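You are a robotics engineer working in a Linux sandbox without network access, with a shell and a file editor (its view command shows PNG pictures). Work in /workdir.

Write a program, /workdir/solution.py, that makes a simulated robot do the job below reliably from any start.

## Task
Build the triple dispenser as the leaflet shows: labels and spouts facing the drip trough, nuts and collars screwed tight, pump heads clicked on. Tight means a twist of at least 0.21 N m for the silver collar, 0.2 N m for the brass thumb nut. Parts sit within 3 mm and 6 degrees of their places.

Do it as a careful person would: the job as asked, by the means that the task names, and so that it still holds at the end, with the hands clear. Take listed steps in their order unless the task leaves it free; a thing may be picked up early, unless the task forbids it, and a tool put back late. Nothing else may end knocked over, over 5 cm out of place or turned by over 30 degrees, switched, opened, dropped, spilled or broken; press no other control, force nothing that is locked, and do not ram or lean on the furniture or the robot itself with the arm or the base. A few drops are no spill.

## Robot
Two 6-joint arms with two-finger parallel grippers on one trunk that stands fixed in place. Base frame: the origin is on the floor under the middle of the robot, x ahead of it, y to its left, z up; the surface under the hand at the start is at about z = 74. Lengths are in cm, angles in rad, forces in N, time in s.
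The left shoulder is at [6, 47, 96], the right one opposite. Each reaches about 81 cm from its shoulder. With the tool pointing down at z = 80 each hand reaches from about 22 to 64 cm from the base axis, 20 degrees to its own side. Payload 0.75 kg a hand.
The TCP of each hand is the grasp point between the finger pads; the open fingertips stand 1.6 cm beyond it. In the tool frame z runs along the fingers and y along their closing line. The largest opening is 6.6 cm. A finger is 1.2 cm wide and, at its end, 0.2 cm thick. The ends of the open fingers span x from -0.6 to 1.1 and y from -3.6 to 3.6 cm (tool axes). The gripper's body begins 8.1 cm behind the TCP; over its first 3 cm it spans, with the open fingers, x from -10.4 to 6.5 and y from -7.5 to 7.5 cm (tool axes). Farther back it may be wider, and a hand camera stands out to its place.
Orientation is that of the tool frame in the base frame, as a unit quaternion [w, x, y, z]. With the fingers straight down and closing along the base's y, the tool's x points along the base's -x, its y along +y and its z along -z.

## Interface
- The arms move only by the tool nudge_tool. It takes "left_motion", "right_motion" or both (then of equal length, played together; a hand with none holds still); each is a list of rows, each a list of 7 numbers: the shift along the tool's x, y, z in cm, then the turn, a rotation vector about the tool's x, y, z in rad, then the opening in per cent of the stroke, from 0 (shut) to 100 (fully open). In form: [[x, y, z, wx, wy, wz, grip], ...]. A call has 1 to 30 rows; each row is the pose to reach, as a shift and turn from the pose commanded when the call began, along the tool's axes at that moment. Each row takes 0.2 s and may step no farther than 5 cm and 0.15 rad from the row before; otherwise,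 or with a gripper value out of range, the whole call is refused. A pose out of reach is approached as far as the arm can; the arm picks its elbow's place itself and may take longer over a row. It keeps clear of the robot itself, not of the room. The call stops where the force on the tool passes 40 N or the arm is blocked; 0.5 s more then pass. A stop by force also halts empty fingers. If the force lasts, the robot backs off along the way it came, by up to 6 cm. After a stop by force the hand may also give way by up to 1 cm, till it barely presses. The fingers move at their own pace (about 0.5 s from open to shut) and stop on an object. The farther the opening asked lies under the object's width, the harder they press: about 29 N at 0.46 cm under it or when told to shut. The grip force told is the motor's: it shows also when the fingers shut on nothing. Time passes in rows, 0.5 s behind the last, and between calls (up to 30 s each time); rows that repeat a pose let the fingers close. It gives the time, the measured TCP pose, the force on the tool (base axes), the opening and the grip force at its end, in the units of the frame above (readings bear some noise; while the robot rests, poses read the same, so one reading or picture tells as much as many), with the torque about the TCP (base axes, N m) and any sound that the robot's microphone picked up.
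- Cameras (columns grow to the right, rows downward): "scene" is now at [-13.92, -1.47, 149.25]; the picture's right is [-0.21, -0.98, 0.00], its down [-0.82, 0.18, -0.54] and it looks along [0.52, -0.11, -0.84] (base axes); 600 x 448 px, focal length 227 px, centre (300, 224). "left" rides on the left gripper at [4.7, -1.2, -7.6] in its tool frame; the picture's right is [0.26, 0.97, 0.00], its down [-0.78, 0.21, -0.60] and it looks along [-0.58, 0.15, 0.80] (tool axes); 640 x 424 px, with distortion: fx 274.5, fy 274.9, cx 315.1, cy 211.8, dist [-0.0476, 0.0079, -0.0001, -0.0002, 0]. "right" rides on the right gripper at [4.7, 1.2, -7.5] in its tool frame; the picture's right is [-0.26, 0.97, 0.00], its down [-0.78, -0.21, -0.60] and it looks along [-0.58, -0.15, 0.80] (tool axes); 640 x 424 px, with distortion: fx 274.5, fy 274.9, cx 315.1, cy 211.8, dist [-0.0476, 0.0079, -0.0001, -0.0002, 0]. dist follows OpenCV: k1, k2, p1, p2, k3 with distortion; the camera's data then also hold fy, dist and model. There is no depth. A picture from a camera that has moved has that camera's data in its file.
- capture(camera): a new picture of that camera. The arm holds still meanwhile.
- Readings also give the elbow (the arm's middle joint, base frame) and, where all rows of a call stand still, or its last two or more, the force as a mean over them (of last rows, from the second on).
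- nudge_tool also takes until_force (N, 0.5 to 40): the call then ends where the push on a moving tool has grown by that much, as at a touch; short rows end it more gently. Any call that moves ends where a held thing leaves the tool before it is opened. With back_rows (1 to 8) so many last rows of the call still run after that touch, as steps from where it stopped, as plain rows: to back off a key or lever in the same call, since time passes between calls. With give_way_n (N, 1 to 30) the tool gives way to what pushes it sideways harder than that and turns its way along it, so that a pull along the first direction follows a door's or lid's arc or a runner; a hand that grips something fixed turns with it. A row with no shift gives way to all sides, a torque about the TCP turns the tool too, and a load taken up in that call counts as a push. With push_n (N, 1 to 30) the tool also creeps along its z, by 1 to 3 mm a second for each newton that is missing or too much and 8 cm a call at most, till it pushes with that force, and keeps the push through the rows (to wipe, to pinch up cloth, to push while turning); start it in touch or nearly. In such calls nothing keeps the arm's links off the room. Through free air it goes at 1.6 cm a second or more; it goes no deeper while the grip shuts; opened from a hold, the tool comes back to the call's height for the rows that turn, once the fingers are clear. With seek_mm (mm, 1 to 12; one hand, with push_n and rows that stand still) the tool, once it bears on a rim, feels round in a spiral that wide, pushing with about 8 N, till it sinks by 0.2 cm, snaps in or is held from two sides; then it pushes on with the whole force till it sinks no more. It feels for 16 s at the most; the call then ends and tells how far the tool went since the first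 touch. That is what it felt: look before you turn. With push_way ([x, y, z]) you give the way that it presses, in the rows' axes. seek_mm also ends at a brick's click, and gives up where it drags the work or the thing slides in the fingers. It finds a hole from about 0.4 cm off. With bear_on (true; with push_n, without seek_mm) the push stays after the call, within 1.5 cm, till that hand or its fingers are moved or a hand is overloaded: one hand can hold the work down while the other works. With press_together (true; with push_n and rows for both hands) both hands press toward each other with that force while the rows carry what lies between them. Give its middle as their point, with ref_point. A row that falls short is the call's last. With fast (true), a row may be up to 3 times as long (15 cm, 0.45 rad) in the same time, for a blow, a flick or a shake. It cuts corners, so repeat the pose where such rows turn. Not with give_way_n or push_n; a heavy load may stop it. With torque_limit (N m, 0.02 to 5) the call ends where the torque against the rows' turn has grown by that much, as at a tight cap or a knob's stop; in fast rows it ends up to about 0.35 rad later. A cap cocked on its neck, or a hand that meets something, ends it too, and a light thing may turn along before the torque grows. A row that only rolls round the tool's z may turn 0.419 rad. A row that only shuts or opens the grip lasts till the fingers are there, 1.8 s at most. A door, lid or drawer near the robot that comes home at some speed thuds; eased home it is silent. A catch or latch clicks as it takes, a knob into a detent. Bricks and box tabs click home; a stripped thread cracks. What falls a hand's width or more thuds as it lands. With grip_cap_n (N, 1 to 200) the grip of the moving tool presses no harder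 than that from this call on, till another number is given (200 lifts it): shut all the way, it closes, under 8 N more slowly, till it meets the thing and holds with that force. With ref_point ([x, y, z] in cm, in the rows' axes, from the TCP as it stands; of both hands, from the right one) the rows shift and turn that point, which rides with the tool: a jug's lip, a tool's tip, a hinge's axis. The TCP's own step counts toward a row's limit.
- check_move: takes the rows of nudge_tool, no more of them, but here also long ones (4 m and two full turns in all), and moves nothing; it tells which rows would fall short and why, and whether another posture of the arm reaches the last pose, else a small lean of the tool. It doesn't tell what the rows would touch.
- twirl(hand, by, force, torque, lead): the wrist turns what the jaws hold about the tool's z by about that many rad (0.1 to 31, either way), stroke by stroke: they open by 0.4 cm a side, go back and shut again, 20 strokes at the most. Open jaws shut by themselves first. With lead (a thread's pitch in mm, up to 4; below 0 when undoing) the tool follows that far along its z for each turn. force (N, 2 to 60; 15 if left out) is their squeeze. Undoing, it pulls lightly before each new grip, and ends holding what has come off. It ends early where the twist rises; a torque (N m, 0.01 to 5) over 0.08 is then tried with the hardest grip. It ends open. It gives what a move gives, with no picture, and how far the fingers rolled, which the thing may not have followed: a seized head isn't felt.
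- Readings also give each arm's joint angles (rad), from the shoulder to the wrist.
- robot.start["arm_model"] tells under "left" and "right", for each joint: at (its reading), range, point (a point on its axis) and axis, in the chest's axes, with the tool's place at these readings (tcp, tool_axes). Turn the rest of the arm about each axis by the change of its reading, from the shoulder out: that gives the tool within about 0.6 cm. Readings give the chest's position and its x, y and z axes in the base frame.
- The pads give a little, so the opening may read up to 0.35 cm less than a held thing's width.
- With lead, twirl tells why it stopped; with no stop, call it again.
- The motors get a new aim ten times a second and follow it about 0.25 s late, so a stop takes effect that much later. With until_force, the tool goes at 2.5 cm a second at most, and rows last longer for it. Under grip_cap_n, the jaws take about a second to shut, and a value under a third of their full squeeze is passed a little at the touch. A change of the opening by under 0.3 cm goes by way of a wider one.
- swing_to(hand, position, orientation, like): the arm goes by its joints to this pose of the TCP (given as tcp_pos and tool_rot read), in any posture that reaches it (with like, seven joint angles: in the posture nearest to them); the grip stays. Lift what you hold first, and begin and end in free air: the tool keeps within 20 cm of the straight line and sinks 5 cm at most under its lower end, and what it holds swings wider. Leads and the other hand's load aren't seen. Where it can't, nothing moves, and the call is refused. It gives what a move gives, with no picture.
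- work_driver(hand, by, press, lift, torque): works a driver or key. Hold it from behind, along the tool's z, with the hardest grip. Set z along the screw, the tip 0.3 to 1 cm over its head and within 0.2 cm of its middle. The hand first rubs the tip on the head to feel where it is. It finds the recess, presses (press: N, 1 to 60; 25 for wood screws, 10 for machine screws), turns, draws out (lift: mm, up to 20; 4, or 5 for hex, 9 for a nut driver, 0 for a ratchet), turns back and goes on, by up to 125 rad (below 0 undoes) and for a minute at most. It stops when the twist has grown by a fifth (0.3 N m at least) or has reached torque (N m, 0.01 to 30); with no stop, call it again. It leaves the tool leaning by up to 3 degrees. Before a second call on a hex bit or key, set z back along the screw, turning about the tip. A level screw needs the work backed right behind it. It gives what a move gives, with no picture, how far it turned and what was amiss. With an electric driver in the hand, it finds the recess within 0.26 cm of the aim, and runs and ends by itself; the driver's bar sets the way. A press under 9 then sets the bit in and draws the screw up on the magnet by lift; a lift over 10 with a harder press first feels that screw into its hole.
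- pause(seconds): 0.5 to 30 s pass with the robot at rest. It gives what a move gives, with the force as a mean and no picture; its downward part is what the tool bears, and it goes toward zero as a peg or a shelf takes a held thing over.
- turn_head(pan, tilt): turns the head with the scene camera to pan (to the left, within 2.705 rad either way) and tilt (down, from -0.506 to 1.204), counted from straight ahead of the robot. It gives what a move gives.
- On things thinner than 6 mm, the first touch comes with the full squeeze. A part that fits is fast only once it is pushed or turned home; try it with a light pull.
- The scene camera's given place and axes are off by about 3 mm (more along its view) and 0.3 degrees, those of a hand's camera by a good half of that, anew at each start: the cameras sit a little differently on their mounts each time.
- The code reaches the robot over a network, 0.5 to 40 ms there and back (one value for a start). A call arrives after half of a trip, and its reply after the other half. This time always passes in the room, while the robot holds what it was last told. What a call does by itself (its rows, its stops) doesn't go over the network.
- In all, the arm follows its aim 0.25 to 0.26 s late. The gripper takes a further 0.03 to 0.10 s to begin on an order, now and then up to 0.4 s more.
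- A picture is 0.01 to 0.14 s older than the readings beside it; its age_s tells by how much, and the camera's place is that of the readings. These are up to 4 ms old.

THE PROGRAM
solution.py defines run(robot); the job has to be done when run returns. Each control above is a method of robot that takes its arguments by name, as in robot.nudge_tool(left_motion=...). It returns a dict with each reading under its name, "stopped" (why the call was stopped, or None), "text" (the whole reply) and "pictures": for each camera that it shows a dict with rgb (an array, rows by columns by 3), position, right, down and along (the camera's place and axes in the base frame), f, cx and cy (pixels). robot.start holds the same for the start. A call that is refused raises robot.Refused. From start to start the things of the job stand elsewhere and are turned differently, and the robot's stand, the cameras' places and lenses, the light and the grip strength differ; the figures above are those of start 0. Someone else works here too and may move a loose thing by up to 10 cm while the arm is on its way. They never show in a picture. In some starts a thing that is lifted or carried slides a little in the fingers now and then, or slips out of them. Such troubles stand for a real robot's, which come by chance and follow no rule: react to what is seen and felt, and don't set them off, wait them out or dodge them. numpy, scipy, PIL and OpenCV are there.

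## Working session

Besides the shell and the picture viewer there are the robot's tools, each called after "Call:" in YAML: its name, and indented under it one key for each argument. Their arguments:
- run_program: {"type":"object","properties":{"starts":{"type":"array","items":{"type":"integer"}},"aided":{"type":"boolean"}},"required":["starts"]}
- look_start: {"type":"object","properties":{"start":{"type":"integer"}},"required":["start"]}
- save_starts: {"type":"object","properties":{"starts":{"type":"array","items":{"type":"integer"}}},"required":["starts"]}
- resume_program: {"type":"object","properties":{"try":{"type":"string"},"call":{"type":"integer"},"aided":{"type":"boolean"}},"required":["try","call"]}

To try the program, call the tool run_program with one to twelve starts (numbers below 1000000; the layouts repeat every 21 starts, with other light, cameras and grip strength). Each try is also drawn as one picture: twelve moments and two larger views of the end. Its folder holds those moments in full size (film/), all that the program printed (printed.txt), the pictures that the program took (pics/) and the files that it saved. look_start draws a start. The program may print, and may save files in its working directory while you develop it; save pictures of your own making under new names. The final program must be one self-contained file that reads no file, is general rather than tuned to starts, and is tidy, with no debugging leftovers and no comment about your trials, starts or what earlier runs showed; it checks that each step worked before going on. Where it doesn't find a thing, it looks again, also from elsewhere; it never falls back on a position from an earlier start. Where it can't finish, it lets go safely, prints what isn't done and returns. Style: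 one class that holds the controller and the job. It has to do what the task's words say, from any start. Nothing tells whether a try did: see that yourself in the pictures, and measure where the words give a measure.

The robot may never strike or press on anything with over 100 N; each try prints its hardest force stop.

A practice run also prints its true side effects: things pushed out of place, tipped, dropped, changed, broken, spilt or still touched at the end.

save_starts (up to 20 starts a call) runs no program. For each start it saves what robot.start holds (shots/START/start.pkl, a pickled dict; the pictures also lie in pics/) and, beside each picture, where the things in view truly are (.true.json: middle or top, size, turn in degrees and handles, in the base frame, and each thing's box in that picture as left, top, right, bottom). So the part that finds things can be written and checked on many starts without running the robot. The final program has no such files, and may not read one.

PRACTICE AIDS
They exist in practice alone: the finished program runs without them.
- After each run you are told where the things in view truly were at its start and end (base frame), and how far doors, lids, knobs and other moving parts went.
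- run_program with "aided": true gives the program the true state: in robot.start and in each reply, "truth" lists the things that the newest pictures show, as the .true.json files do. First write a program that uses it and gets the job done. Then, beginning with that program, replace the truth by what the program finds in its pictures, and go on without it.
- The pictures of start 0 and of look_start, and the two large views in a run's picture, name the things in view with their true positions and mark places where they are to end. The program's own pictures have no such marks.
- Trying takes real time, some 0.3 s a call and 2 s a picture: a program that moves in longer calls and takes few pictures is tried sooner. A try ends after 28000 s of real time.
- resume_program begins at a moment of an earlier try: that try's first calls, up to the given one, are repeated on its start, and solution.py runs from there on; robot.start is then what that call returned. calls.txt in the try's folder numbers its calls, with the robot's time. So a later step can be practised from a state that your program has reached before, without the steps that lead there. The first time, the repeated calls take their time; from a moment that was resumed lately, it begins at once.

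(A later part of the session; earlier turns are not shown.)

```bash
cd /workdir && cat src/h_plan.py src/i_ctrl.py
```

```text
# ------------------------------------------------------------------ planning

REACH, HOVER = 60.1, 3.5


@lru_cache(64)
def gripper_balls(width):
    """The gripper as balls (x, y, z, radius) in the tool's frame."""
    finger = [(1.8, y, -4.5, 1.1) for y in (1.3, 2.1)]
    for d in (0.14, 0.7, 1.4, 2.2, 3.1, 4.2, 5.5, 7.0):
        r = 0.12 + 0.163 * d
        finger += [(x, 0.098 * d + r, TIP - d, r) for x in np.linspace(r - 0.17 - 0.357 * d, 0.8 + 0.205 * d - r, 3)]
    finger = np.array(finger) + (0, width / 2, 0, 0)
    rail = [(x, y, -8.8, 1.5) for x in (-0.8, 0.8) for y in np.linspace(-6.4, 6.4, 7)]
    camera = [(5.3, y, z, 1.35) for y in (-2.3, 0, 2.3) for z in (-8.4, -11)]
    housing = [(x, y, -10.9, 1.6) for x in (-9.4, -6.5, -3.5) for y in (-1.2, 1.2)] + [(-8.5, 0, -12.5, 2.6)]
    wrist = [(0, 0, z, 4) for z in (-13, -17, -21)]
    return np.vstack([finger, finger * (1, -1, 1, 1), rail, camera, housing, wrist])


class Room:
    """What stands in the way of one arm."""

    def __init__(self, world, hand, without=(), extra=()):
        self.hand = hand
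        self.things = [(part.shape, inv(world.place(part))) for part in world.parts
                       if part not in without and part.parent not in HANDS]
        self.things += [(shape, inv(T)) for shape, T in extra]

    def distance(self, points, radii=0.0, table=True, enough=3.0):
        """How far the balls are from the nearest thing, up to enough."""
        radii = np.broadcast_to(radii, len(points))
        out = np.minimum(points[:, 2] - radii - TABLE if table else np.full(len(points), enough), enough)
        for shape, back in self.things:
            local = apply(back, points)
            near = np.flatnonzero(np.maximum(shape.box[0] - local, local - shape.box[1]).max(1) < radii + enough)
            if len(near):
                out[near] = np.minimum(out[near], shape.distance(local[near]) - radii[near])
        return out

    def clearance(self, tools, width, load=None, table=True):
        """For each tool pose the room around the fingertips or the load, and around the rest of the arm."""
        balls = gripper_balls(width)
        if load is not None:
            balls = np.vstack([balls, np.c_[load, np.zeros(len(load))]])
        is_tip = np.r_[(balls[:, 2] > -1.0) | (balls[:, 3] == 0), [False] * 4]
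        points = []
        for T in tools:
            q = joints_for(self.hand, T)
            fore = turn((0, 0, q[0])) @ turn((0, q[1] + q[2], 0))[:, 2]
            points += [apply(T, balls[:, :3]), wrist_of(T) - np.outer((5, 10, 15, 20), fore)]
        radii = np.tile(np.r_[balls[:, 3], [4] * 4], len(tools))
        room = self.distance(np.vstack(points), radii, table).reshape(len(tools), -1)
        return room[:, is_tip].min(1), room[:, ~is_tip].min(1)


def strain(hand, T, limit=REACH):
    """How awkward a tool pose is for the arm; infinite where it is not reached."""
    q = posture(hand, T)
    span = norm(wrist_of(T) - SHOULDER[hand])
    if q is None or span > limit:
        return np.inf
    return 0.12 * max(span - 57.5, 0) ** 2 + 2 * max(0.6 - q[4], 0) + 0.5 * max(abs(q[5]) - 2.2, 0) + 0.1 * np.abs(q[[3, 5]]).sum()


def routes(hand, start, goal):
    """Ways from one tool pose to another, the lowest first: up, across and down."""
    relative = Rotation.from_matrix(goal[:3, :3] @ start[:3, :3].T).as_quat()
    twist = wrap(2 * np.arctan2(relative[2], relative[3]))
    rest = turn_of(turn((0, 0, -twist)) @ goal[:3, :3] @ start[:3, :3].T)
    begin, end = wrist_of(start), wrist_of(goal)

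    def raised(wrist, level):
        out = np.r_[wrist[:2], max(wrist[2], level)] - SHOULDER[hand]
        out[:2] *= min(1, np.sqrt(max(norm(wrist - SHOULDER[hand]), 59.7) ** 2 - out[2] ** 2) / norm(out[:2]))
        return out + SHOULDER[hand]

    for level in (0, *np.arange(min(begin[2], end[2]) + 3, 138, 3.0)):
        for spin in (twist, twist - np.sign(twist + 1e-9) * 2 * np.pi):
            keys = np.array([begin, raised(begin, level), raised(end, level), end])
            lengths = np.linalg.norm(np.diff(keys, axis=0), axis=1) + 1e-6
            lengths[1] = max(lengths[1], 25 * (abs(spin) + norm(rest)))
            marks = np.r_[0, np.cumsum(lengths)]
            tools, last = [], None
            for at in np.linspace(0, marks[-1], 2 + int(marks[-1] / 1.6)):
                share = np.clip((at - marks[1]) / lengths[1], 0, 1)
                rot = turn((0, 0, share * spin)) @ turn(share * rest) @ start[:3, :3]
                T = pose(np.array([np.interp(at, marks, keys[:, k]) for k in range(3)]) + HAND * rot[:, 2], rot)
                q = joints_for(hand, T)
                if q is None or q[4] < 0.12 or abs(q[5]) > 3.02 or (last is not None and np.abs(q - last).max() > 0.6):
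                    break
                tools.append(T)
                last = q
            else:
                yield tools
                break


def pitch_cost(pitch):
    return (pitch / 25) ** 2 + abs(pitch) / 40


def reach_cost(hand, points, most=56):
    """For each point the least cost of pitching the tool, by most degrees at the most, so that it gets there."""
    pitch = np.arange(0, most + 1, 7)[:, None]
    off = points - SHOULDER[hand]
    span = np.hypot(np.hypot(*off[:, :2].T) - HAND * np.sin(np.radians(pitch)), off[:, 2] + HAND * np.cos(np.radians(pitch)))
    return np.where(span > REACH, np.inf, pitch_cost(pitch) + 0.12 * np.maximum(span - 57.5, 0) ** 2).min(0)


class Hold:
    """One hand's grasp of a part: the grip, and the tool's pose in the part's frame, as it lies and once lifted."""

    def __init__(self, hand, grip, tool, lifted, pitch=0, lean=0):
        self.hand, self.grip, self.tool, self.lifted, self.pitch = hand, grip, tool, lifted, abs(pitch)
        self.cost = grip.cost + pitch_cost(pitch) + 20 * abs(lean)


@cache
def holds_of(kind):
    return [Hold(hand, grip, grip.tool(way, np.radians(pitch), lean), grip.tool(way, np.radians(pitch)), pitch, lean)
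            for grip in kind.grips for way in grip.ways for lean in grip.leans for hand in HANDS for pitch in range(-56, 57, 7)]


class Seat:
    """A part's place on another part.

    catches are the heights over it at which the part may catch on its way down. A part with a thread
    of some pitch comes to rest at the height where that begins.
    """

    def __init__(self, parent, spot, catches, thread=0.0, pitch=0.0, clicks=False):
        self.parent, self.local, self.catches = parent, pose(spot), catches
        self.thread, self.pitch, self.clicks = thread, pitch, clicks


class Station:
    """Where a part is picked up or set down: poses of which any will do, and the straight rise over them."""

    def __init__(self, world, part, poses, rise=HOVER, picking=False):
        self.part, self.poses, self.rise, self.picking = part, np.array(poses), rise, picking
        self.rooms = {hand: Room(world, hand, world.family(part)) for hand in HANDS}
        self.known = {}

    def tool(self, hold):
        return hold.tool if self.picking else hold.lifted

    def bounds(self, hold):
        """For each pose a lower bound of the hold's cost, from the reach alone."""
        wrists = self.poses[:, :3, :3] @ wrist_of(self.tool(hold)) + self.poses[:, :3, 3] - SHOULDER[hold.hand]
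        span = np.maximum(np.linalg.norm(wrists, axis=1), np.linalg.norm(wrists + self.rise * UP, axis=1))
        return np.where(span > REACH, np.inf, 0.12 * np.maximum(span - 57.5, 0) ** 2)

    def best(self, hold):
        """The hold's least cost here, and the pose that has it."""
        if hold not in self.known:
            tools = self.poses @ self.tool(hold)
            strains = [strain(hold.hand, T) if bound < np.inf else bound for T, bound in zip(tools, self.bounds(hold))]
            self.known[hold] = cheapest(zip(strains, self.poses), lambda T: self.cost(hold, T))
        return self.known[hold]

    def cost(self, hold, T):
        tools = [shifted(T @ self.tool(hold), UP * up) for up in np.linspace(0, self.rise, 3)]
        cost = max(strain(hold.hand, tool) for tool in tools)
        if cost == np.inf or abs(joints_for(hold.hand, tools[0])[5] - joints_for(hold.hand, tools[2])[5]) > 1:
            return np.inf
        opening = hold.grip.opening if self.picking else hold.grip.loose
        balls = gripper_balls(opening)
        low = apply(tools[0], balls[:, :3])[:, 2] - balls[:, 3] - TABLE
        is_body = balls[:, 2] < -1.0
        own = self.part.shape.distance(apply(hold.tool, balls[is_body, :3])) - balls[is_body, 3]
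        if low[is_body].min() < 0.3 or own.min() < -0.05:
            return np.inf
        tips, body = (room.min() for room in self.rooms[hold.hand].clearance(tools, opening, table=False))
        if tips < -0.02 or body < 0.3:
            return np.inf
        high = wrist_of(tools[0]) + UP * max(TABLE + 16 - T[2, 3], 0) * (not self.picking)
        cost += 0.8 * max(norm(high - SHOULDER[hold.hand]) - 60, 0)
        return cost + 0.5 * max(1.5 - min(body, low[is_body].min()), 0) ** 2 + 2 * max(0.25 - tips, 0)


def cheapest(options, cost):
    """The least cost and its option; options are (lower bound of the cost, option)."""
    best, chosen = np.inf, None
    for bound, option in sorted(options, key=lambda o: o[0]):
        if bound >= best - 0.05:
            break
        value = cost(option)
        if value < best:
            best, chosen = value, option
    return best, chosen


def best_hold(holds, stations, limit=np.inf):
    """The least cost of a hold that serves at all the stations, and that hold."""
    def cost(hold):
        total = hold.cost
        for station in stations:
            total += station.best(hold)[0] if total < np.inf else 0
        return total

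    bounds = [hold.cost + sum(station.bounds(hold).min() for station in stations) for hold in holds]
    return cheapest([option for option in zip(bounds, holds) if option[0] < limit], cost)


def free_spots(world, part, keep_out=()):
    """Poses on the table at which a part could be put by, and how much room each leaves around it."""
    x, y = np.meshgrid(np.arange(10.0, 85), np.arange(-75.0, 76), indexing="ij")
    room = Room(world, None, world.family(part), keep_out)
    free = room.distance(np.c_[x.ravel(), y.ravel(), np.full(x.size, TABLE + 1)], table=False, enough=9).reshape(x.shape)
    free = np.minimum(free, world.from_edge(np.stack([x, y], -1)) + 0.5)
    spots = np.mgrid[25:65:2.5, -58:59:2.5].reshape(2, -1).T
    corners = part.shape.corners.reshape(-1, 3)
    if part.kind.alike == 2:
        yaws, margin = np.arange(8) * np.pi / 8, corners[:, 1].max()
        spine = np.outer(np.linspace(-1, 1, 13), (corners[:, 0].max() - margin / 2, 0, 0))
    else:
        yaws, margin, spine = [0.0], np.hypot(*corners[:, :2].T).max(), np.zeros((1, 3))
    out = []
    for yaw in yaws:
        cells = spots[:, None] + apply(standing(0, 0, yaw), spine)[:, :2] - (x[0, 0], y[0, 0])
        around = ndimage.map_coordinates(free, cells.transpose(2, 0, 1), order=1).min(1) - margin
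        out += [(standing(*spot, yaw), left) for spot, left in zip(spots, around) if left > 1.5]
    return out


# ------------------------------------------------------------------ the controller and the job

class Trouble(Exception):
    """A step did not work."""


def pitched(x, y, z, pitch=0.0, yaw=0.0):
    """A tool pose with the fingers down, pitched forward and then turned."""
    return pose((x, y, z), turn((0, 0, yaw)) @ turn((0, -pitch, 0)) @ DOWN)


def parked(hand):
    return pitched(27, 51 * side_of(hand), 106, 0.0, -0.26 * side_of(hand))


SWEEP = ((27, 18, -0.1), (50, 21, 0.0), (52, 43, 0.0), (39, 45, -0.1), (27, 43, -0.1))
SMALLEST = np.array([0.0015, 0.003, 0.003, 0.0012, 0.0012, 0.002])
TOUCH, ROLL, TIGHT = 4.5, 2.75, 0.3


class Builder:
    """Moves the arms, keeps track of the parts and builds the dispenser."""

    def __init__(self, robot):
        self.robot, self.world = robot, World()
        self.aim, self.grip, self.view = {}, {hand: 100.0 for hand in HANDS}, None
        self.learned = {hand: np.zeros((2, 6)) for hand in HANDS}
        self.adrift, self.lost, self.heard = set(HANDS), [], ""
        self.rack = self.stand_at = self.watching = None
        self.take(robot.start)

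    # -------------------------------------------------------------- talking to the robot

    def take(self, reply):
        for hand in HANDS:
            self.world.note(hand, Reading(hand, reply))
        return reply

    def joints(self, hand):
        return self.world.readings[hand].joints

    def lead(self, hand, q, way):
        """How far the command has to lead joints at q that move this way (+1, -1) or rest (0)."""
        steady, friction = lag_of(q)
        forth, back = self.learned[hand]
        return steady + (forth + back) / 2 + way * np.maximum(friction + (forth - back) / 2, 0)

    def anchor(self, hand):
        """Makes the commanded pose exactly known again, in free air."""
        q = self.joints(hand)
        q = np.clip(q + self.lead(hand, q, 0), LOWEST - 0.05, HIGHEST + 0.05)
        T = tool_at(hand, q)
        like = np.insert(q * (-1, 1, 1, -1, 1, -1) if hand == "left" else q, 2, 0.0)
        try:
            self.take(self.robot.swing_to(hand=hand, position=T[:3, 3].tolist(), like=like.tolist(),
                                          orientation=np.roll(Rotation.from_matrix(T[:3, :3]).as_quat(), 1).tolist()))
            self.aim[hand] = T
            self.adrift.discard(hand)
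        except self.robot.Refused:
            self.aim.setdefault(hand, self.world.readings[hand].pose)

    def send(self, hand, steps, aim, **options):
        """Plays steps that end at the pose aim; notices a lost load and a stop that was not asked for."""
        rows = [[*map(float, step), self.grip[hand]] for step in steps]
        reply = self.take(self.robot.nudge_tool(**{hand + "_motion": rows}, **options))
        stopped, part = reply["stopped"] or "", self.world.load(hand)
        self.aim[hand] = self.world.readings[hand].pose if stopped else aim
        self.heard += "".join(line for line in reply["text"].splitlines() if line.startswith("heard"))
        if stopped:
            self.adrift.add(hand)
        if part is not None and ("left the tool" in stopped or self.world.readings[hand].width < part.grip.width - 0.55):
            self.lose(part)
            raise Trouble(f"the {part.name} slipped from the fingers")
        if stopped and not options:
            raise Trouble(f"the {hand} arm was {stopped}")
        return reply

    def play(self, hand, aims, **options):
        """Commands the poses one after the other, with more rows where a step is too long."""
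        poses, last = [], self.aim[hand]
        for T in aims:
            step = gap(last, T)
            count = int(max(norm(step[:3]) / 4.8, norm(step[3:]) / 0.14)) + 1
            poses += [stepped(last, step * (k + 1) / count) for k in range(count)]
            last = T
        for first in range(0, len(poses), 30):
            some, back = poses[first:first + 30], inv(self.aim[hand])
            reply = self.send(hand, [gap(np.eye(4), back @ T) for T in some], some[-1], **options)
            if reply["stopped"]:
                break
        return reply

    def roll(self, hand, to, pace=0.41, **options):
        """Turns the last joint alone toward an angle, by pace a row."""
        angle = np.clip(to - self.joints(hand)[5], -29.9 * pace, 29.9 * pace)
        angles = np.linspace(0, angle, int(abs(angle) / pace) + 2)[1:]
        return self.send(hand, [(0, 0, 0, 0, 0, a) for a in angles], self.aim[hand] @ pose(rot=turn((0, 0, angle))), **options)

    def relax(self, hand):
        """Takes the push off the tool where it stands."""
        self.drive(hand, [self.joints(hand)])

    def set_grip(self, hand, width, force=200):
        self.grip[hand] = float(np.clip(100 * width / OPEN, 0, 100))
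        self.play(hand, [self.aim[hand]] * 3, grip_cap_n=force)
        return self.world.readings[hand].width

    def capture(self, camera):
        return self.world.view(self.robot.capture(camera=camera)["pictures"][camera], camera)

    def lose(self, part):
        """Notes that a part has to be sought."""
        part = part.parent if part.parent in self.world.named("stand") else part
        T = self.world.place(part)
        self.world.put(part, standing(*T[:2, 3], yaw_of(T)))
        if part not in self.lost:
            self.lost.append(part)

    # -------------------------------------------------------------- moving

    def drive(self, hand, targets, learn=True, **options):
        """Takes the joints through the targets, leading each by its sag and friction."""
        q, aims, ways = self.joints(hand), [], np.zeros(6)
        for target in targets:
            moves = np.abs(target - q) > SMALLEST
            ways = np.where(moves, np.sign(target - q), ways)
            q = np.where(moves, target, q)
            command = q + self.lead(hand, q, ways)
            command[2] = max(command[2], CRANK + 0.08)
            aims.append(tool_at(hand, command))
        reply = self.play(hand, aims, **options)
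        if learn and not reply["stopped"]:
            short = np.clip(q - self.joints(hand), -0.01, 0.01) * (0.4, 0.5, 0.5, 0.25, 0.25, 0.25)
            for row, way in enumerate((1, -1)):
                self.learned[hand][row] = np.clip(self.learned[hand][row] + short * (ways == way), -0.02, 0.02)
        return reply

    def follow(self, hand, tools, speed, learn=True, **options):
        """Moves the tool through true poses, easing in and out; speed in cm a row."""
        reads = [self.world.readings[hand].pose] + [self.world.as_read(hand, T) for T in tools]
        steps = [gap(a, b) for a, b in zip(reads, reads[1:])]
        marks = np.r_[0, np.cumsum([max(norm(s[:3]), 30 * norm(s[3:]), 1e-6) for s in steps])]
        ramp_rows = 3 if speed > 1 else 1
        count = int(np.ceil(marks[-1] / speed)) + ramp_rows - 1
        pace = np.minimum(np.minimum(np.arange(1, count + 1), np.arange(count, 0, -1) * 0.7) / ramp_rows, 1)
        targets = []
        for at in np.cumsum(pace) / pace.sum() * marks[-1]:
            k = min(np.searchsorted(marks, at - 1e-9) - 1, len(steps) - 1)
            T = stepped(reads[k], steps[k] * (at - marks[k]) / (marks[k + 1] - marks[k]))
            targets.append(joints_for(hand, within_reach(hand, T)))
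        return self.drive(hand, targets, learn, **options)

    def route(self, hand, goal):
        """The lowest way to a true pose that keeps clear of everything, and how much room it lacks."""
        part = self.world.load(hand)
        load = None if part is None else apply(part.local, part.shape.skin)
        width = max(self.world.readings[hand].width, self.grip[hand] * OPEN / 100)
        room, best = Room(self.world, hand), (np.inf, None)
        arm = Room(self.world, hand, self.world.parts, self.world.arm(other(hand)))
        for tools in routes(hand, within_reach(hand, self.world.tool(hand)), goal):
            free = np.minimum(*room.clearance(tools, width, load))
            steps = np.arange(len(tools))
            wanted = np.minimum(np.minimum(free[0] - 0.2 + 0.5 * steps, free[-1] - 0.2 + 0.5 * steps[::-1]), 2.3)
            apart = np.minimum(*arm.clearance(tools, width, load, False))
            lack = max((wanted - free).max(), 4 * (min(apart[0] - 0.2, 2.8) - apart.min()))
            best = min(best, (lack, tools), key=lambda option: option[0])
            if lack <= 0:
                break
        return best

    def travel(self, hand, goal):
        """Takes the tool to a true pose; the other arm is parked if it is in the way."""
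        if hand in self.adrift:
            self.anchor(hand)
        if hand == self.watching:
            self.watching = None
        lack, tools = self.route(hand, goal)
        if lack > 0 and side_of(hand) * self.world.tool(other(hand))[1, 3] > -44:
            self.park(other(hand))
            lack, tools = self.route(hand, goal)
        if lack > 1.5:
            raise Trouble(f"the {hand} arm has no free way")
        self.follow(hand, tools[1:], 3.6)

    def park(self, hand):
        self.watching = None
        lack, tools = self.route(hand, parked(hand))
        if lack > 3:
            raise Trouble(f"the {hand} arm has no free way back")
        self.follow(hand, tools[1:], 3.6)

    def rise(self, hand, height=HOVER, speed=0.8):
        """Lifts the tool straight up."""
        now = self.world.tool(hand)
        self.follow(hand, [shifted(now, UP * up) for up in np.linspace(0, height, 5)[1:]], speed)

    def guard(self, hand):
        """A change of the force that the joints' friction does not reach in the arm's posture."""
        return float(np.interp(self.joints(hand)[2] - CRANK, (0.6, 1.6), (25, 14)))

    def sink(self, hand, tools, speed, press=0.0):
        """Moves through true poses; tells whether the tool came to bear on something, and then eases off."""
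        stopped = self.follow(hand, tools, speed, False, until_force=min(self.guard(hand) + press, 38))["stopped"]
        touched = bool(stopped) or self.world.readings[hand].force[2] > TOUCH
        if touched:
            self.relax(hand)
        return touched

    def trim(self, hand, goal, point, within=0.07):
        """Brings a point of the tool over its place at the goal pose, and turns the tool right, by the wrist."""
        for _ in range(4):
            now, q = self.world.tool(hand), self.joints(hand)
            miss = np.r_[(apply(goal, point) - apply(now, point))[:2], gap(now, goal)[5]]
            if norm(miss[:2]) < within and abs(miss[2]) < max(0.007, within / 12):
                break
            change = np.linalg.solve(jacobian(hand, q, apply(tool_at(hand, q), point))[[0, 1, 5], 3:], miss)
            change = np.r_[0, 0, 0, np.clip(change, -0.05, 0.05)]
            run_up = -0.008 * np.sign(change) * (np.abs(change) > SMALLEST) * (np.abs(change) < 0.007)
            self.drive(hand, [q + run_up] * 2 * bool(run_up.any()) + [q + change])

    def settle(self, hand, goal, point, within=0.07):
        """Brings the tool to a goal close by, exactly over it and about at its height."""
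        for _ in range(2):
            miss = gap(self.world.tool(hand), goal)
            if abs(miss[2]) < 0.2 and norm(miss[3:5]) < 0.025 and norm(miss[:2]) < 0.4:
                break
            if self.sink(hand, [goal], 0.4):
                break
        self.trim(hand, goal, point, within)
```

```bash
cd /workdir && cat src/j_see.py src/k_hand.py
```

```text
    # -------------------------------------------------------------- looking

    @staticmethod
    def eyeing(hand, spot, distance, pitch, yaw):
        """The tool pose from which a hand's camera has a spot in the free part of its picture, and the camera's place."""
        eye = np.array([4.72, -1.24 * side_of(hand), -7.58])
        rot = pitched(0, 0, 0, pitch, yaw)[:3, :3]
        T = pose(spot - rot @ (eye + distance * np.array([-0.28, 0.08 * side_of(hand), 0.957])), rot)
        return T, apply(T, eye)

    def free_hands(self):
        return [hand for hand in HANDS if self.world.load(hand) is None]

    def viewpoint(self, spot, distance, normals=(UP,), part=None):
        """A hand and a tool pose whose camera has a free view of a spot, from the side of one of the normals."""
        options = []
        for hand in self.free_hands():
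            for yaw in np.radians(np.arange(-180, 180, 20)):
                for pitch in np.radians(np.arange(-20, 41, 15)):
                    T, eye = self.eyeing(hand, spot, distance, pitch, yaw)
                    facing = max(normal @ (eye - spot) / distance for normal in normals)
                    if facing > 0.3:
                        cost = 4 * (1 - facing) + strain(hand, T, 59.5)
                        options.append((cost, (cost, hand, T, eye)))

        def cost_of(option):
            cost, hand, T, eye = option
            line = spot + np.outer(np.linspace(0.12, 1, 25), eye - spot)
            hidden = Room(self.world, hand, [part]).distance(line, table=False).min() < 0.8
            return cost + 3 * hidden if np.min(Room(self.world, hand).clearance([T], OPEN)) > 2.5 else np.inf

        chosen = cheapest(options, cost_of)[1]
        return None if chosen is None else chosen[1:3]

    def watch(self, hand, spot, busy):
        """Sets a hand's camera on a spot from the side, clear of the other hand at its pose busy."""
        room, self.watching = Room(self.world, hand, extra=[(SWEPT, busy)]), None
        options = [(0.12 * (distance - 30) + 3 * abs(pitch - 0.8) + 1.5 * abs(yaw - 1.05),
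                    self.eyeing(hand, spot, distance, pitch, -side_of(hand) * yaw)[0])
                   for distance in (30, 34, 38, 43) for pitch in (0.8, 0.6, 0.4) for yaw in (1.05, 1.3, 0.8, 1.9)]
        now = self.world.tool(hand)
        options += [(cost - 0.8, now) for cost, T in options if norm(gap(now, T) * (1, 1, 1, 25, 25, 25)) < 7.5]
        for _, T in sorted(options, key=lambda option: option[0]):
            if (T is now or strain(hand, T, 59.5) < 1.5) and np.min(room.clearance([T], OPEN)) > 2.9:
                if T is not now:
                    if self.route(hand, T)[0] > 0:
                        continue
                    self.grip[hand] = 100.0
                    self.travel(hand, T)
                self.watching = hand
                return

    def look_from(self, hand, T):
        self.grip[hand] = 100.0
        self.travel(hand, T)
        return self.capture(hand)

    def survey(self):
        """Finds the table and the rack, learns the errors of both arms, and gives views of the whole table."""
        world = self.world
        for hand in HANDS:
            self.anchor(hand)
            self.follow(hand, [parked(hand)], 3.6)
            world.learn_mount(self.robot.capture(camera=hand)["pictures"][hand], hand)
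        self.take(self.robot.turn_head(pan=0.0, tilt=0.9))
        scene = self.capture("scene")
        world.table = table_outline(scene)
        for name, area in (("rack", WHOLE_TABLE), ("leaflet", (60, 92, -35, 35))):
            found = Search(world, [scene], area).find(KINDS[name])
            if not found:
                raise Trouble(f"the {name} is not to be seen")
            world.add(KINDS[name], found[0][1])
        rack, views = world.parts[0], [scene]
        self.rack = rack
        world.observe(scene, world.parts)
        for hand in HANDS:
            side = side_of(hand)
            view = self.look_from(hand, pitched(world.place(rack)[0, 3] - 9, 15 * side, 103, 0.0, -0.26 * side))
            world.observe(view, [rack], world.register(view, [rack], 0.13))
            views += [view] + self.sweep(hand, world.parts)
        return views

    def sweep(self, hand, parts, shift=0.0):
        """Views from all over one hand's half of the table."""
        views, side = [], side_of(hand)
        for x, y, pitch in SWEEP:
            views.append(self.look_from(hand, pitched(x, (y + shift) * side, 103, pitch, -0.26 * side)))
            self.world.observe(views[-1], parts, self.world.register(views[-1], parts))
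        return views

    def take_stock(self, views):
        """Adds the things that the views show and that are still missing; gives the names of those not found."""
        world = self.world
        for stock in STOCK:
            for view in views:
                world.aim(view)
            search = Search(world, views)
            for name in stock:
                missing = stock[name] - len(world.named(name))
                rest = pose(1.4 * UP * (name == "bar"))
                for score, T in search.find(KINDS[name], missing, rest)[:missing] if missing else ():
                    if score < 1:
                        break
                    new = [world.add(KINDS[name], T)]
                    if name == "stand":
                        new += [world.add(KINDS["pump"], T @ pose((5.5 * k, 0, 10.6 - FLANGE)), new[0], SEATED) for k in (-1, 0, 1)]
                    if name == "bar":
                        new.append(world.add(KINDS["rest"], T @ inv(rest)))
                    for part in new:
                        search.leave_out(part.shape, world.place(part))
            for view in views:
                world.observe(view, world.parts, world.register(view, world.parts) if stock is STOCK[0] else ())
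        for view in views:
            world.read_labels(view)
        return [name for stock in STOCK for name in stock if len(world.named(name)) < stock[name]]

    def look(self, hand, part=None):
        """Fits what a hand's camera shows, loads included; tells whether a part is where it is thought to be."""
        world = self.world
        view = self.view = self.capture(hand)
        held = [thing for thing in world.parts if thing.parent in HANDS]
        family = [] if part is None else world.family(part)
        standing_parts = [thing for thing in world.parts if thing not in held + self.lost]
        hints = dict(world.register(view, standing_parts, 0.025))
        there = True
        if part is not None:
            T = hints.get(part, world.place(part))
            seems = T @ inv(world.place(part))
            edges = [outline(view, kin.shape, seems @ world.place(kin), world.blockers(view, kin)) for kin in family]
            score, at = slide(view, part.kind, T, 1.0, 0.12, [np.concatenate(column) for column in zip(*edges)])
            there = score > 0.35
            for kin in family:
                hints[kin] = at @ inv(world.place(part)) @ world.place(kin)
        for thing in held:
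            tool, T = world.tool(thing.parent), world.place(thing)
            if thing.parent == hand:
                world.loosen(thing, (0.04, 0.01, 0.06, 0.004, 0.025, 0.004), tool)
            pivot = apply(T, thing.grip.spot)
            swing = np.clip(0.12 / np.linalg.norm(thing.shape.corners - thing.grip.spot, axis=-1).max(), 0.008, 0.04)
            steps = [(np.r_[0.06 * UP, 0, 0, 0], 9), (np.r_[0.06 * np.cross(tool[:3, 1], UP), 0, 0, 0], 4),
                     (np.r_[0, 0, 0, swing * tool[:3, 1]], int(0.17 / swing))]
            score, step = match(view, outline(view, thing.shape, T, world.blockers(view, thing)), steps, pivot)
            if score > 0.3:
                hints[thing] = stepped(T, step, pivot)
        parts = [thing for thing in standing_parts + held if there or thing not in family]
        found = world.observe(view, parts, [hint for hint in hints.items() if hint[0] in parts])
        return there and (part is None or max(found.get(kin, (0,))[0] for kin in family) > 0.3)

    def check(self, hand, part):
        """Makes sure with a hand's camera that a part is where it is thought to be."""
        if not self.look(hand, part):
            self.lose(part)
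            raise Trouble(f"the {part.name} is not where it should be")

    def seek(self, part, views=()):
        """Finds a part again that is not where it was: nearby first, then all over the table."""
        world, views = self.world, list(views)
        x, y = world.place(part)[:2, 3]
        reach = 13 + np.abs(part.shape.corners[..., :2]).max()
        area = x - reach, x + reach, y - reach, y + reach
        others = [thing for thing in world.parts if thing not in world.family(part)]
        for stage in range(4):
            if stage == 1:
                for distance, normal in ((34, UP), (28, turn((0.5 * np.sign(y), 0, 0)) @ UP)):
                    where = self.viewpoint(np.array([x, y, TABLE + 2]), distance, [normal], part)
                    if where is not None:
                        views.append(self.look_from(*where))
                        world.observe(views[-1], others, world.register(views[-1], others, 0.025))
            if stage > 1:
                area = WHOLE_TABLE
                views += [view for hand in self.free_hands() if hand == HANDS[(stage + int(y < 0)) % 2] for view in self.sweep(hand, others)]
            if views:
                search = Search(world, views, area, world.family(part))
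                rests = [pose(), pose(1.4 * UP)] if part.name == "bar" else [pose()]
                found = [entry for rest in rests for entry in search.find(part.kind, 1, rest)]
                score, T = max(found, key=lambda entry: entry[0], default=(0, None))
                if score > 1:
                    world.put(part, T)
                    self.lost.remove(part)
                    part.faces[:] = 0
                    world.observe(views[-1], world.parts)
                    for view in views:
                        world.read_labels(view)
                    return
        raise Trouble(f"the {part.name} is not to be found")

    def label_known(self, bottle):
        """Looks at a bottle's sides till the label's is known, and makes that side its front."""
        world = self.world
        for looks in range(3):
            first, second = np.sort(bottle.faces)[:1:-1]
            if (first > 0.4 and first > second + 0.4) or (first > -0.2 and second < -0.3):
                side = int(bottle.faces.argmax())
                bottle.local, bottle.faces = spins(bottle.local, 4)[side], np.array([3.0, -1, -1, -1])
                return True
            T = world.place(bottle)
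            normals = [-side[:3, 1] for side, seen in zip(spins(T, 4), bottle.faces) if seen > min(-0.3, second - 0.01)]
            where = self.viewpoint(apply(T, (0, 0, 4.5)), 22 + 4 * looks, normals, bottle)
            if where is None or looks == 2:
                return False
            self.grip[where[0]] = 100.0
            self.travel(*where)
            self.check(where[0], bottle)
            world.read_labels(self.view)

    # -------------------------------------------------------------- picking up and setting down

    def source(self, part):
        """The station at which a part lies."""
        T = self.world.place(part)
        return Station(self.world, part, spins(T, 1 if part.kind.alike else 24), 11.0 if part.name == "pump" else HOVER, True)

    def grasp(self, part, hold, source, lift=True):
        """Shuts a hand on a part, and lifts it."""
        world, hand, grip = self.world, hold.hand, hold.grip
        planned = world.place(part)
        tool = inv(planned) @ source.best(hold)[1] @ hold.tool
        self.grip[hand] = 100 * grip.opening / OPEN
        self.travel(hand, shifted(planned @ tool, UP * HOVER))
        world.loosen(part, (0.15, 0.15, 0, 0, 0, 0.02) if part.parent is None else SEATED)
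        for heights in ((HOVER - 0.7, 0.1), ()):
            self.check(hand, part)
            if norm(gap(planned, world.place(part))[:3]) > 1.5:
                raise Trouble(f"the {part.name} stands elsewhere")
            goal = world.place(part) @ tool
            goal = shifted(goal, UP * max(TABLE - 0.05 - apply(goal, np.vstack(finger_hulls(grip.opening)))[:, 2].min(), 0))
            if heights:
                self.sink(hand, [shifted(goal, UP * height) for height in heights], 0.5)
        self.settle(hand, goal, apply(inv(tool), grip.spot), 0.08)
        if world.tool(hand)[2, 3] - goal[2, 3] > grip.spot[2] - grip.floor - 0.15:
            raise Trouble(f"the fingers do not get around the {part.name}")
        if abs(self.set_grip(hand, 0) - grip.width + 0.05) > 0.45:
            self.set_grip(hand, grip.opening)
            raise Trouble(f"the {part.name} was not caught")
        T, tool = world.place(part), world.tool(hand)
        if lift:
            T = stepped(T, np.r_[0, 0, 0, gap(T @ hold.lifted, T @ hold.tool)[3:]], apply(T, grip.spot))
        world.put(part, shifted(T, -tool[:3, 1] * apply(inv(tool) @ T, grip.spot)[1]), hand, np.zeros(6))
        world.loosen(part, (0.1, 0.03, 0.12, 0.015, 0.04, 0.02), tool)
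        part.grip = grip
        if lift:
            self.rise(hand, source.rise)

    def goal_for(self, part, T, height=0.0):
        """The tool's pose that holds its load at a height over T, turned as little as the load's shape allows."""
        now = self.world.place(part)
        spin = wrap(yaw_of(inv(T) @ now), 2 * np.pi / part.kind.alike if part.kind.alike else 1e-9)
        T = T @ pose(rot=turn((0, 0, yaw_of(inv(T) @ now) - spin)))
        return shifted(T, UP * height) @ inv(part.local)

    def handiest(self, part, poses, height):
        """The one of the poses to which the load is best brought from a height over it."""
        hold = Hold(part.parent, part.grip, inv(part.local), inv(part.local))
        T = Station(self.world, part, poses, height).best(hold)[1]
        return min(poses, key=lambda T: strain(hold.hand, shifted(T @ hold.tool, UP * height), 60.4)) if T is None else T

    def release(self, part, T, parent=None):
        """Opens the hand on a part that now stands at T."""
        hand = part.parent
        self.relax(hand)
        self.world.put(part, T, parent, STANDING if parent is None else SEATED)
        self.set_grip(hand, part.grip.loose)

    def set_down(self, part, poses):
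        hand, T = part.parent, self.handiest(part, poses, 1.8)
        self.travel(hand, shifted(T, 1.8 * UP) @ inv(part.local))
        self.look(hand)
        for height in (-0.25, -0.7):
            if self.lower(part, T, height):
                break
        now = self.world.place(part)
        self.release(part, standing(*now[:2, 3], yaw_of(now)))
        self.rise(hand)

    def put_by(self, part, hands=HANDS, keep_out=()):
        """Moves a part to a free spot on the table from which one of the hands takes it easily."""
        world, source, holds = self.world, self.source(part), holds_of(part.kind)
        spots = free_spots(world, part, keep_out)
        grips = np.array([T[:3, 3] for T, _ in spots]).reshape(-1, 3) + UP * (part.kind.grips[0].spot[2] + HOVER)
        first = np.min([np.maximum(reach_cost(hand, grips), best_hold([hold for hold in holds if hold.hand == hand], [source])[0])
                        for hand in HANDS], 0)
        later = np.min([reach_cost(hand, grips) for hand in hands], 0)
        later += 0.015 * np.linalg.norm(grips - world.place(part)[:3, 3], axis=1) + [0.12 * max(4.5 - left, 0) ** 2 for _, left in spots]
        plans = {}

        def cost_of(k):
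            station = Station(world, part, spins(spots[k][0], 2 if part.kind.alike == 2 else 24))
            cost, hold = best_hold(holds, [source, station])
            plans[k] = hold, station
            return 0.5 * cost + later[k]

        bounds = 0.5 * first + later + 0.15
        order = np.argsort(bounds)
        chosen = cheapest([(bounds[k], k) for k in np.r_[order[:30], order[30:1500:21]]], cost_of)[1]
        if chosen is None:
            raise Trouble(f"there is no way to move the {part.name}")
        hold, station = plans[chosen]
        self.grasp(part, hold, source)
        self.set_down(part, station.poses)

    # -------------------------------------------------------------- fitting

    def seat_of(self, seat):
        return self.world.place(seat.parent) @ seat.local

    def height(self, part, seat):
        return self.world.place(part)[2, 3] - self.seat_of(seat)[2, 3]

    def lower(self, part, T, height, speed=0.2, press=0.0):
        """Lowers the load to a height over the pose T; tells whether it came to bear on something."""
        start = self.world.place(part)[2, 3] - T[2, 3]
        return self.sink(part.parent, [self.goal_for(part, T, level) for level in np.linspace(start, height, 5)[1:]], speed, press)

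    def witness(self, hand):
        """The other hand's camera looks at what a hand is doing on the rack."""
        if self.watching == other(hand):
            self.world.loosen(self.rack, (0.05, 0.05, 0, 0, 0, 0.003))
            self.check(other(hand), self.rack)

    def align(self, part, seat, height):
        """Holds the load exactly over its seat, by what both cameras show of the two."""
        hand = part.parent
        for again in range(3):
            if again < 2:
                self.witness(hand)
            self.look(hand)
            goal = self.goal_for(part, self.seat_of(seat), height)
            miss = gap(self.world.place(part), goal @ part.local)
            if norm(miss[:2]) < 0.07 and abs(miss[5]) < 0.008 and abs(miss[2]) < 0.3 and norm(miss[3:5]) < 0.03:
                break
            self.settle(hand, goal, part.local[:3, 3], 0.06)

    def wiggle(self, part, seat, radius):
        """Circles with a light push, so that the load finds its way in."""
        hand, targets = part.parent, []
        goal = self.goal_for(part, self.seat_of(seat), self.height(part, seat) - 0.25)
        twist = radius / max(np.abs(part.shape.corners[..., 0]).max(), 4) * (part.kind.alike > 0)
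        for k in range(1, 31):
            size, angle = min(k / 22, 1, (30 - k) / 4), k * np.pi / 3.3
            step = size * np.r_[radius * np.cos(angle), radius * np.sin(angle), 0, 0, 0, twist * np.sin(0.62 * angle)]
            targets.append(joints_for(hand, within_reach(hand, self.world.as_read(hand, stepped(goal, step)))))
        self.drive(hand, targets, False, until_force=30)
        self.world.loosen(self.rack, (0.1, 0.1, 0, 0, 0, 0.006))

    def passes(self, part, seat, level):
        """Lowers the load till it is under a level; false if it bears on something before."""
        for beyond in (0.25, 0.65):
            touched = self.lower(part, self.seat_of(seat), level - beyond)
            if touched or self.height(part, seat) < level - 0.1:
                break
        return self.height(part, seat) < level

    def enter(self, part, seat, catch):
        """Gets the load past a height at which it may catch."""
        level = max(catch - 0.4, (catch + seat.thread) / 2)
        for radius in (0.25, 0.4, 0.6, 0.4):
            self.align(part, seat, catch + 0.5)
            if self.passes(part, seat, level):
                return
            self.wiggle(part, seat, radius)
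            if self.passes(part, seat, level):
                return
            self.rise(part.parent, 0.6)
        raise Trouble(f"the {part.name} does not go in")

    def insert(self, part, seat):
        """Lowers the load into its seat and lets go of it there."""
        hand, over = part.parent, seat.catches[0] + 1.2
        T = self.handiest(part, spins(self.seat_of(seat), part.kind.alike or 24), over)
        self.travel(hand, shifted(T, UP * over) @ inv(part.local))
        self.watch(other(hand), T[:3, 3] + UP * seat.catches[0], T @ inv(part.local))
        for catch in seat.catches:
            if self.height(part, seat) > catch + 1.5:
                self.lower(part, self.seat_of(seat), catch + 0.7, 0.5)
            self.enter(part, seat, catch)
        if self.height(part, seat) > seat.thread + 1.2:
            self.lower(part, self.seat_of(seat), seat.thread + 0.6, 0.5)
        for radius in (0.2, 0.4, 0):
            self.lower(part, self.seat_of(seat), seat.thread - 0.35)
            if self.height(part, seat) < seat.thread + 0.3:
                break
            if not radius:
                raise Trouble(f"the {part.name} does not go all the way in")
            self.wiggle(part, seat, radius)
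        if seat.clicks:
            self.click(part, seat)
        self.release(part, self.goal_for(part, self.seat_of(seat), seat.thread) @ part.local, seat.parent)
        self.rise(hand, seat.catches[0] + 0.5 if part.name == "collar" else HOVER)
        self.check(hand, part)

    def click(self, part, seat):
        """Presses the load home till it is heard."""
        for depth in (0.5, 1.0, 1.8):
            if "snap" not in self.heard:
                self.lower(part, self.seat_of(seat), self.height(part, seat) - depth, press=8 * depth)
        if "snap" not in self.heard:
            raise Trouble(f"the {part.name} does not click")

    def fetch(self, part, seat):
        """Picks a part up in a way that suits its seat, by way of a handier spot if need be."""
        holds = holds_of(part.kind)
        target = Station(self.world, part, spins(self.seat_of(seat), part.kind.alike or 24), seat.catches[0] + 1.2)
        costs = {hand: best_hold([hold for hold in holds if hold.hand == hand], [target])[0] for hand in HANDS}
        least = min(costs.values())
        if least == np.inf:
            raise Trouble(f"the place of the {part.name} is out of reach")
        for detour in (4.0, 6.0, np.inf):
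            if part.name not in BOTTLES or self.label_known(part):
                source = self.source(part)
                cost, hold = best_hold(holds, [source, target], np.inf if part.name == "pump" else least + detour)
                if hold is not None and (cost < least + detour or part.name == "pump"):
                    return self.grasp(part, hold, source)
            if part.name != "pump":
                self.uncover(part)
                self.put_by(part, [hand for hand in HANDS if costs[hand] < least + 1.2])
        raise Trouble(f"the {part.name} cannot be brought to its place")

    # -------------------------------------------------------------- screwing

    def around(self, hand, part, roll, above=0.0):
        """The upright tool pose, with the last joint at roll, whose fingertips flank a threaded part."""
        world = self.world
        T = pose(world.place(part)[:3, 3] + UP * (TIP + 0.35 + above), DOWN)
        q = joints_for(hand, world.as_read(hand, T))
        return T @ pose(rot=turn((0, 0, roll - q[5])))

    def screw(self, part, seat):
        """Runs a threaded part down with a light grip, and tightens it with a hard one."""
        world, grip = self.world, part.kind.grips[0]
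        hand = min(HANDS, key=lambda hand: norm(self.seat_of(seat)[:2, 3] - SHOULDER[hand][:2]) - 5 * (hand == "right"))
        self.grip[hand] = 100 * (grip.width + 1.4) / OPEN
        self.travel(hand, self.around(hand, part, -ROLL, HOVER))
        self.watch(other(hand), self.seat_of(seat)[:3, 3], self.around(hand, part, 0))
        self.look(hand)
        self.sink(hand, [self.around(hand, part, -ROLL, above) for above in (HOVER - 0.7, 0)], 0.5)
        seated = firm = 0
        for _ in range(int(seat.thread / seat.pitch * 1.6) + 6):
            self.witness(hand)
            self.look(hand)
            self.settle(hand, self.around(hand, part, -ROLL), np.zeros(3))
            if abs(self.set_grip(hand, 0, 200 if seated else 12) - grip.width + 0.1) > 0.4:
                raise Trouble(f"the {part.name} was not caught on its thread")
            start = self.joints(hand)[5]
            self.follow(hand, [shifted(world.tool(hand), -UP * (0.1 + seat.pitch / 2 * (not seated)))], 0.4, False, until_force=30)
            if seated:
                stopped = self.roll(hand, start + 2.0, 0.07, torque_limit=TIGHT)["stopped"]
            else:
                stopped = self.roll(hand, ROLL, torque_limit=0.1)["stopped"]
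            turned = self.joints(hand)[5] - start
            sunk = min(seat.pitch * turned / (2 * np.pi), max(self.height(part, seat), 0))
            part.local = shifted(part.local, -UP * sunk)
            world.loosen(part, (0, 0, sunk / 2, 0, 0, 0))
            firm = firm + 1 if seated and stopped else 0
            seated = bool(stopped)
            self.relax(hand)
            self.set_grip(hand, grip.width + 1.4)
            if firm == 2:
                break
            self.roll(hand, -ROLL)
        self.rise(hand, HOVER + 2)
        self.witness(hand)
        self.look(hand)
        if firm < 2 or self.height(part, seat) > 0.35:
            raise Trouble(f"the {part.name} does not get tight")
```

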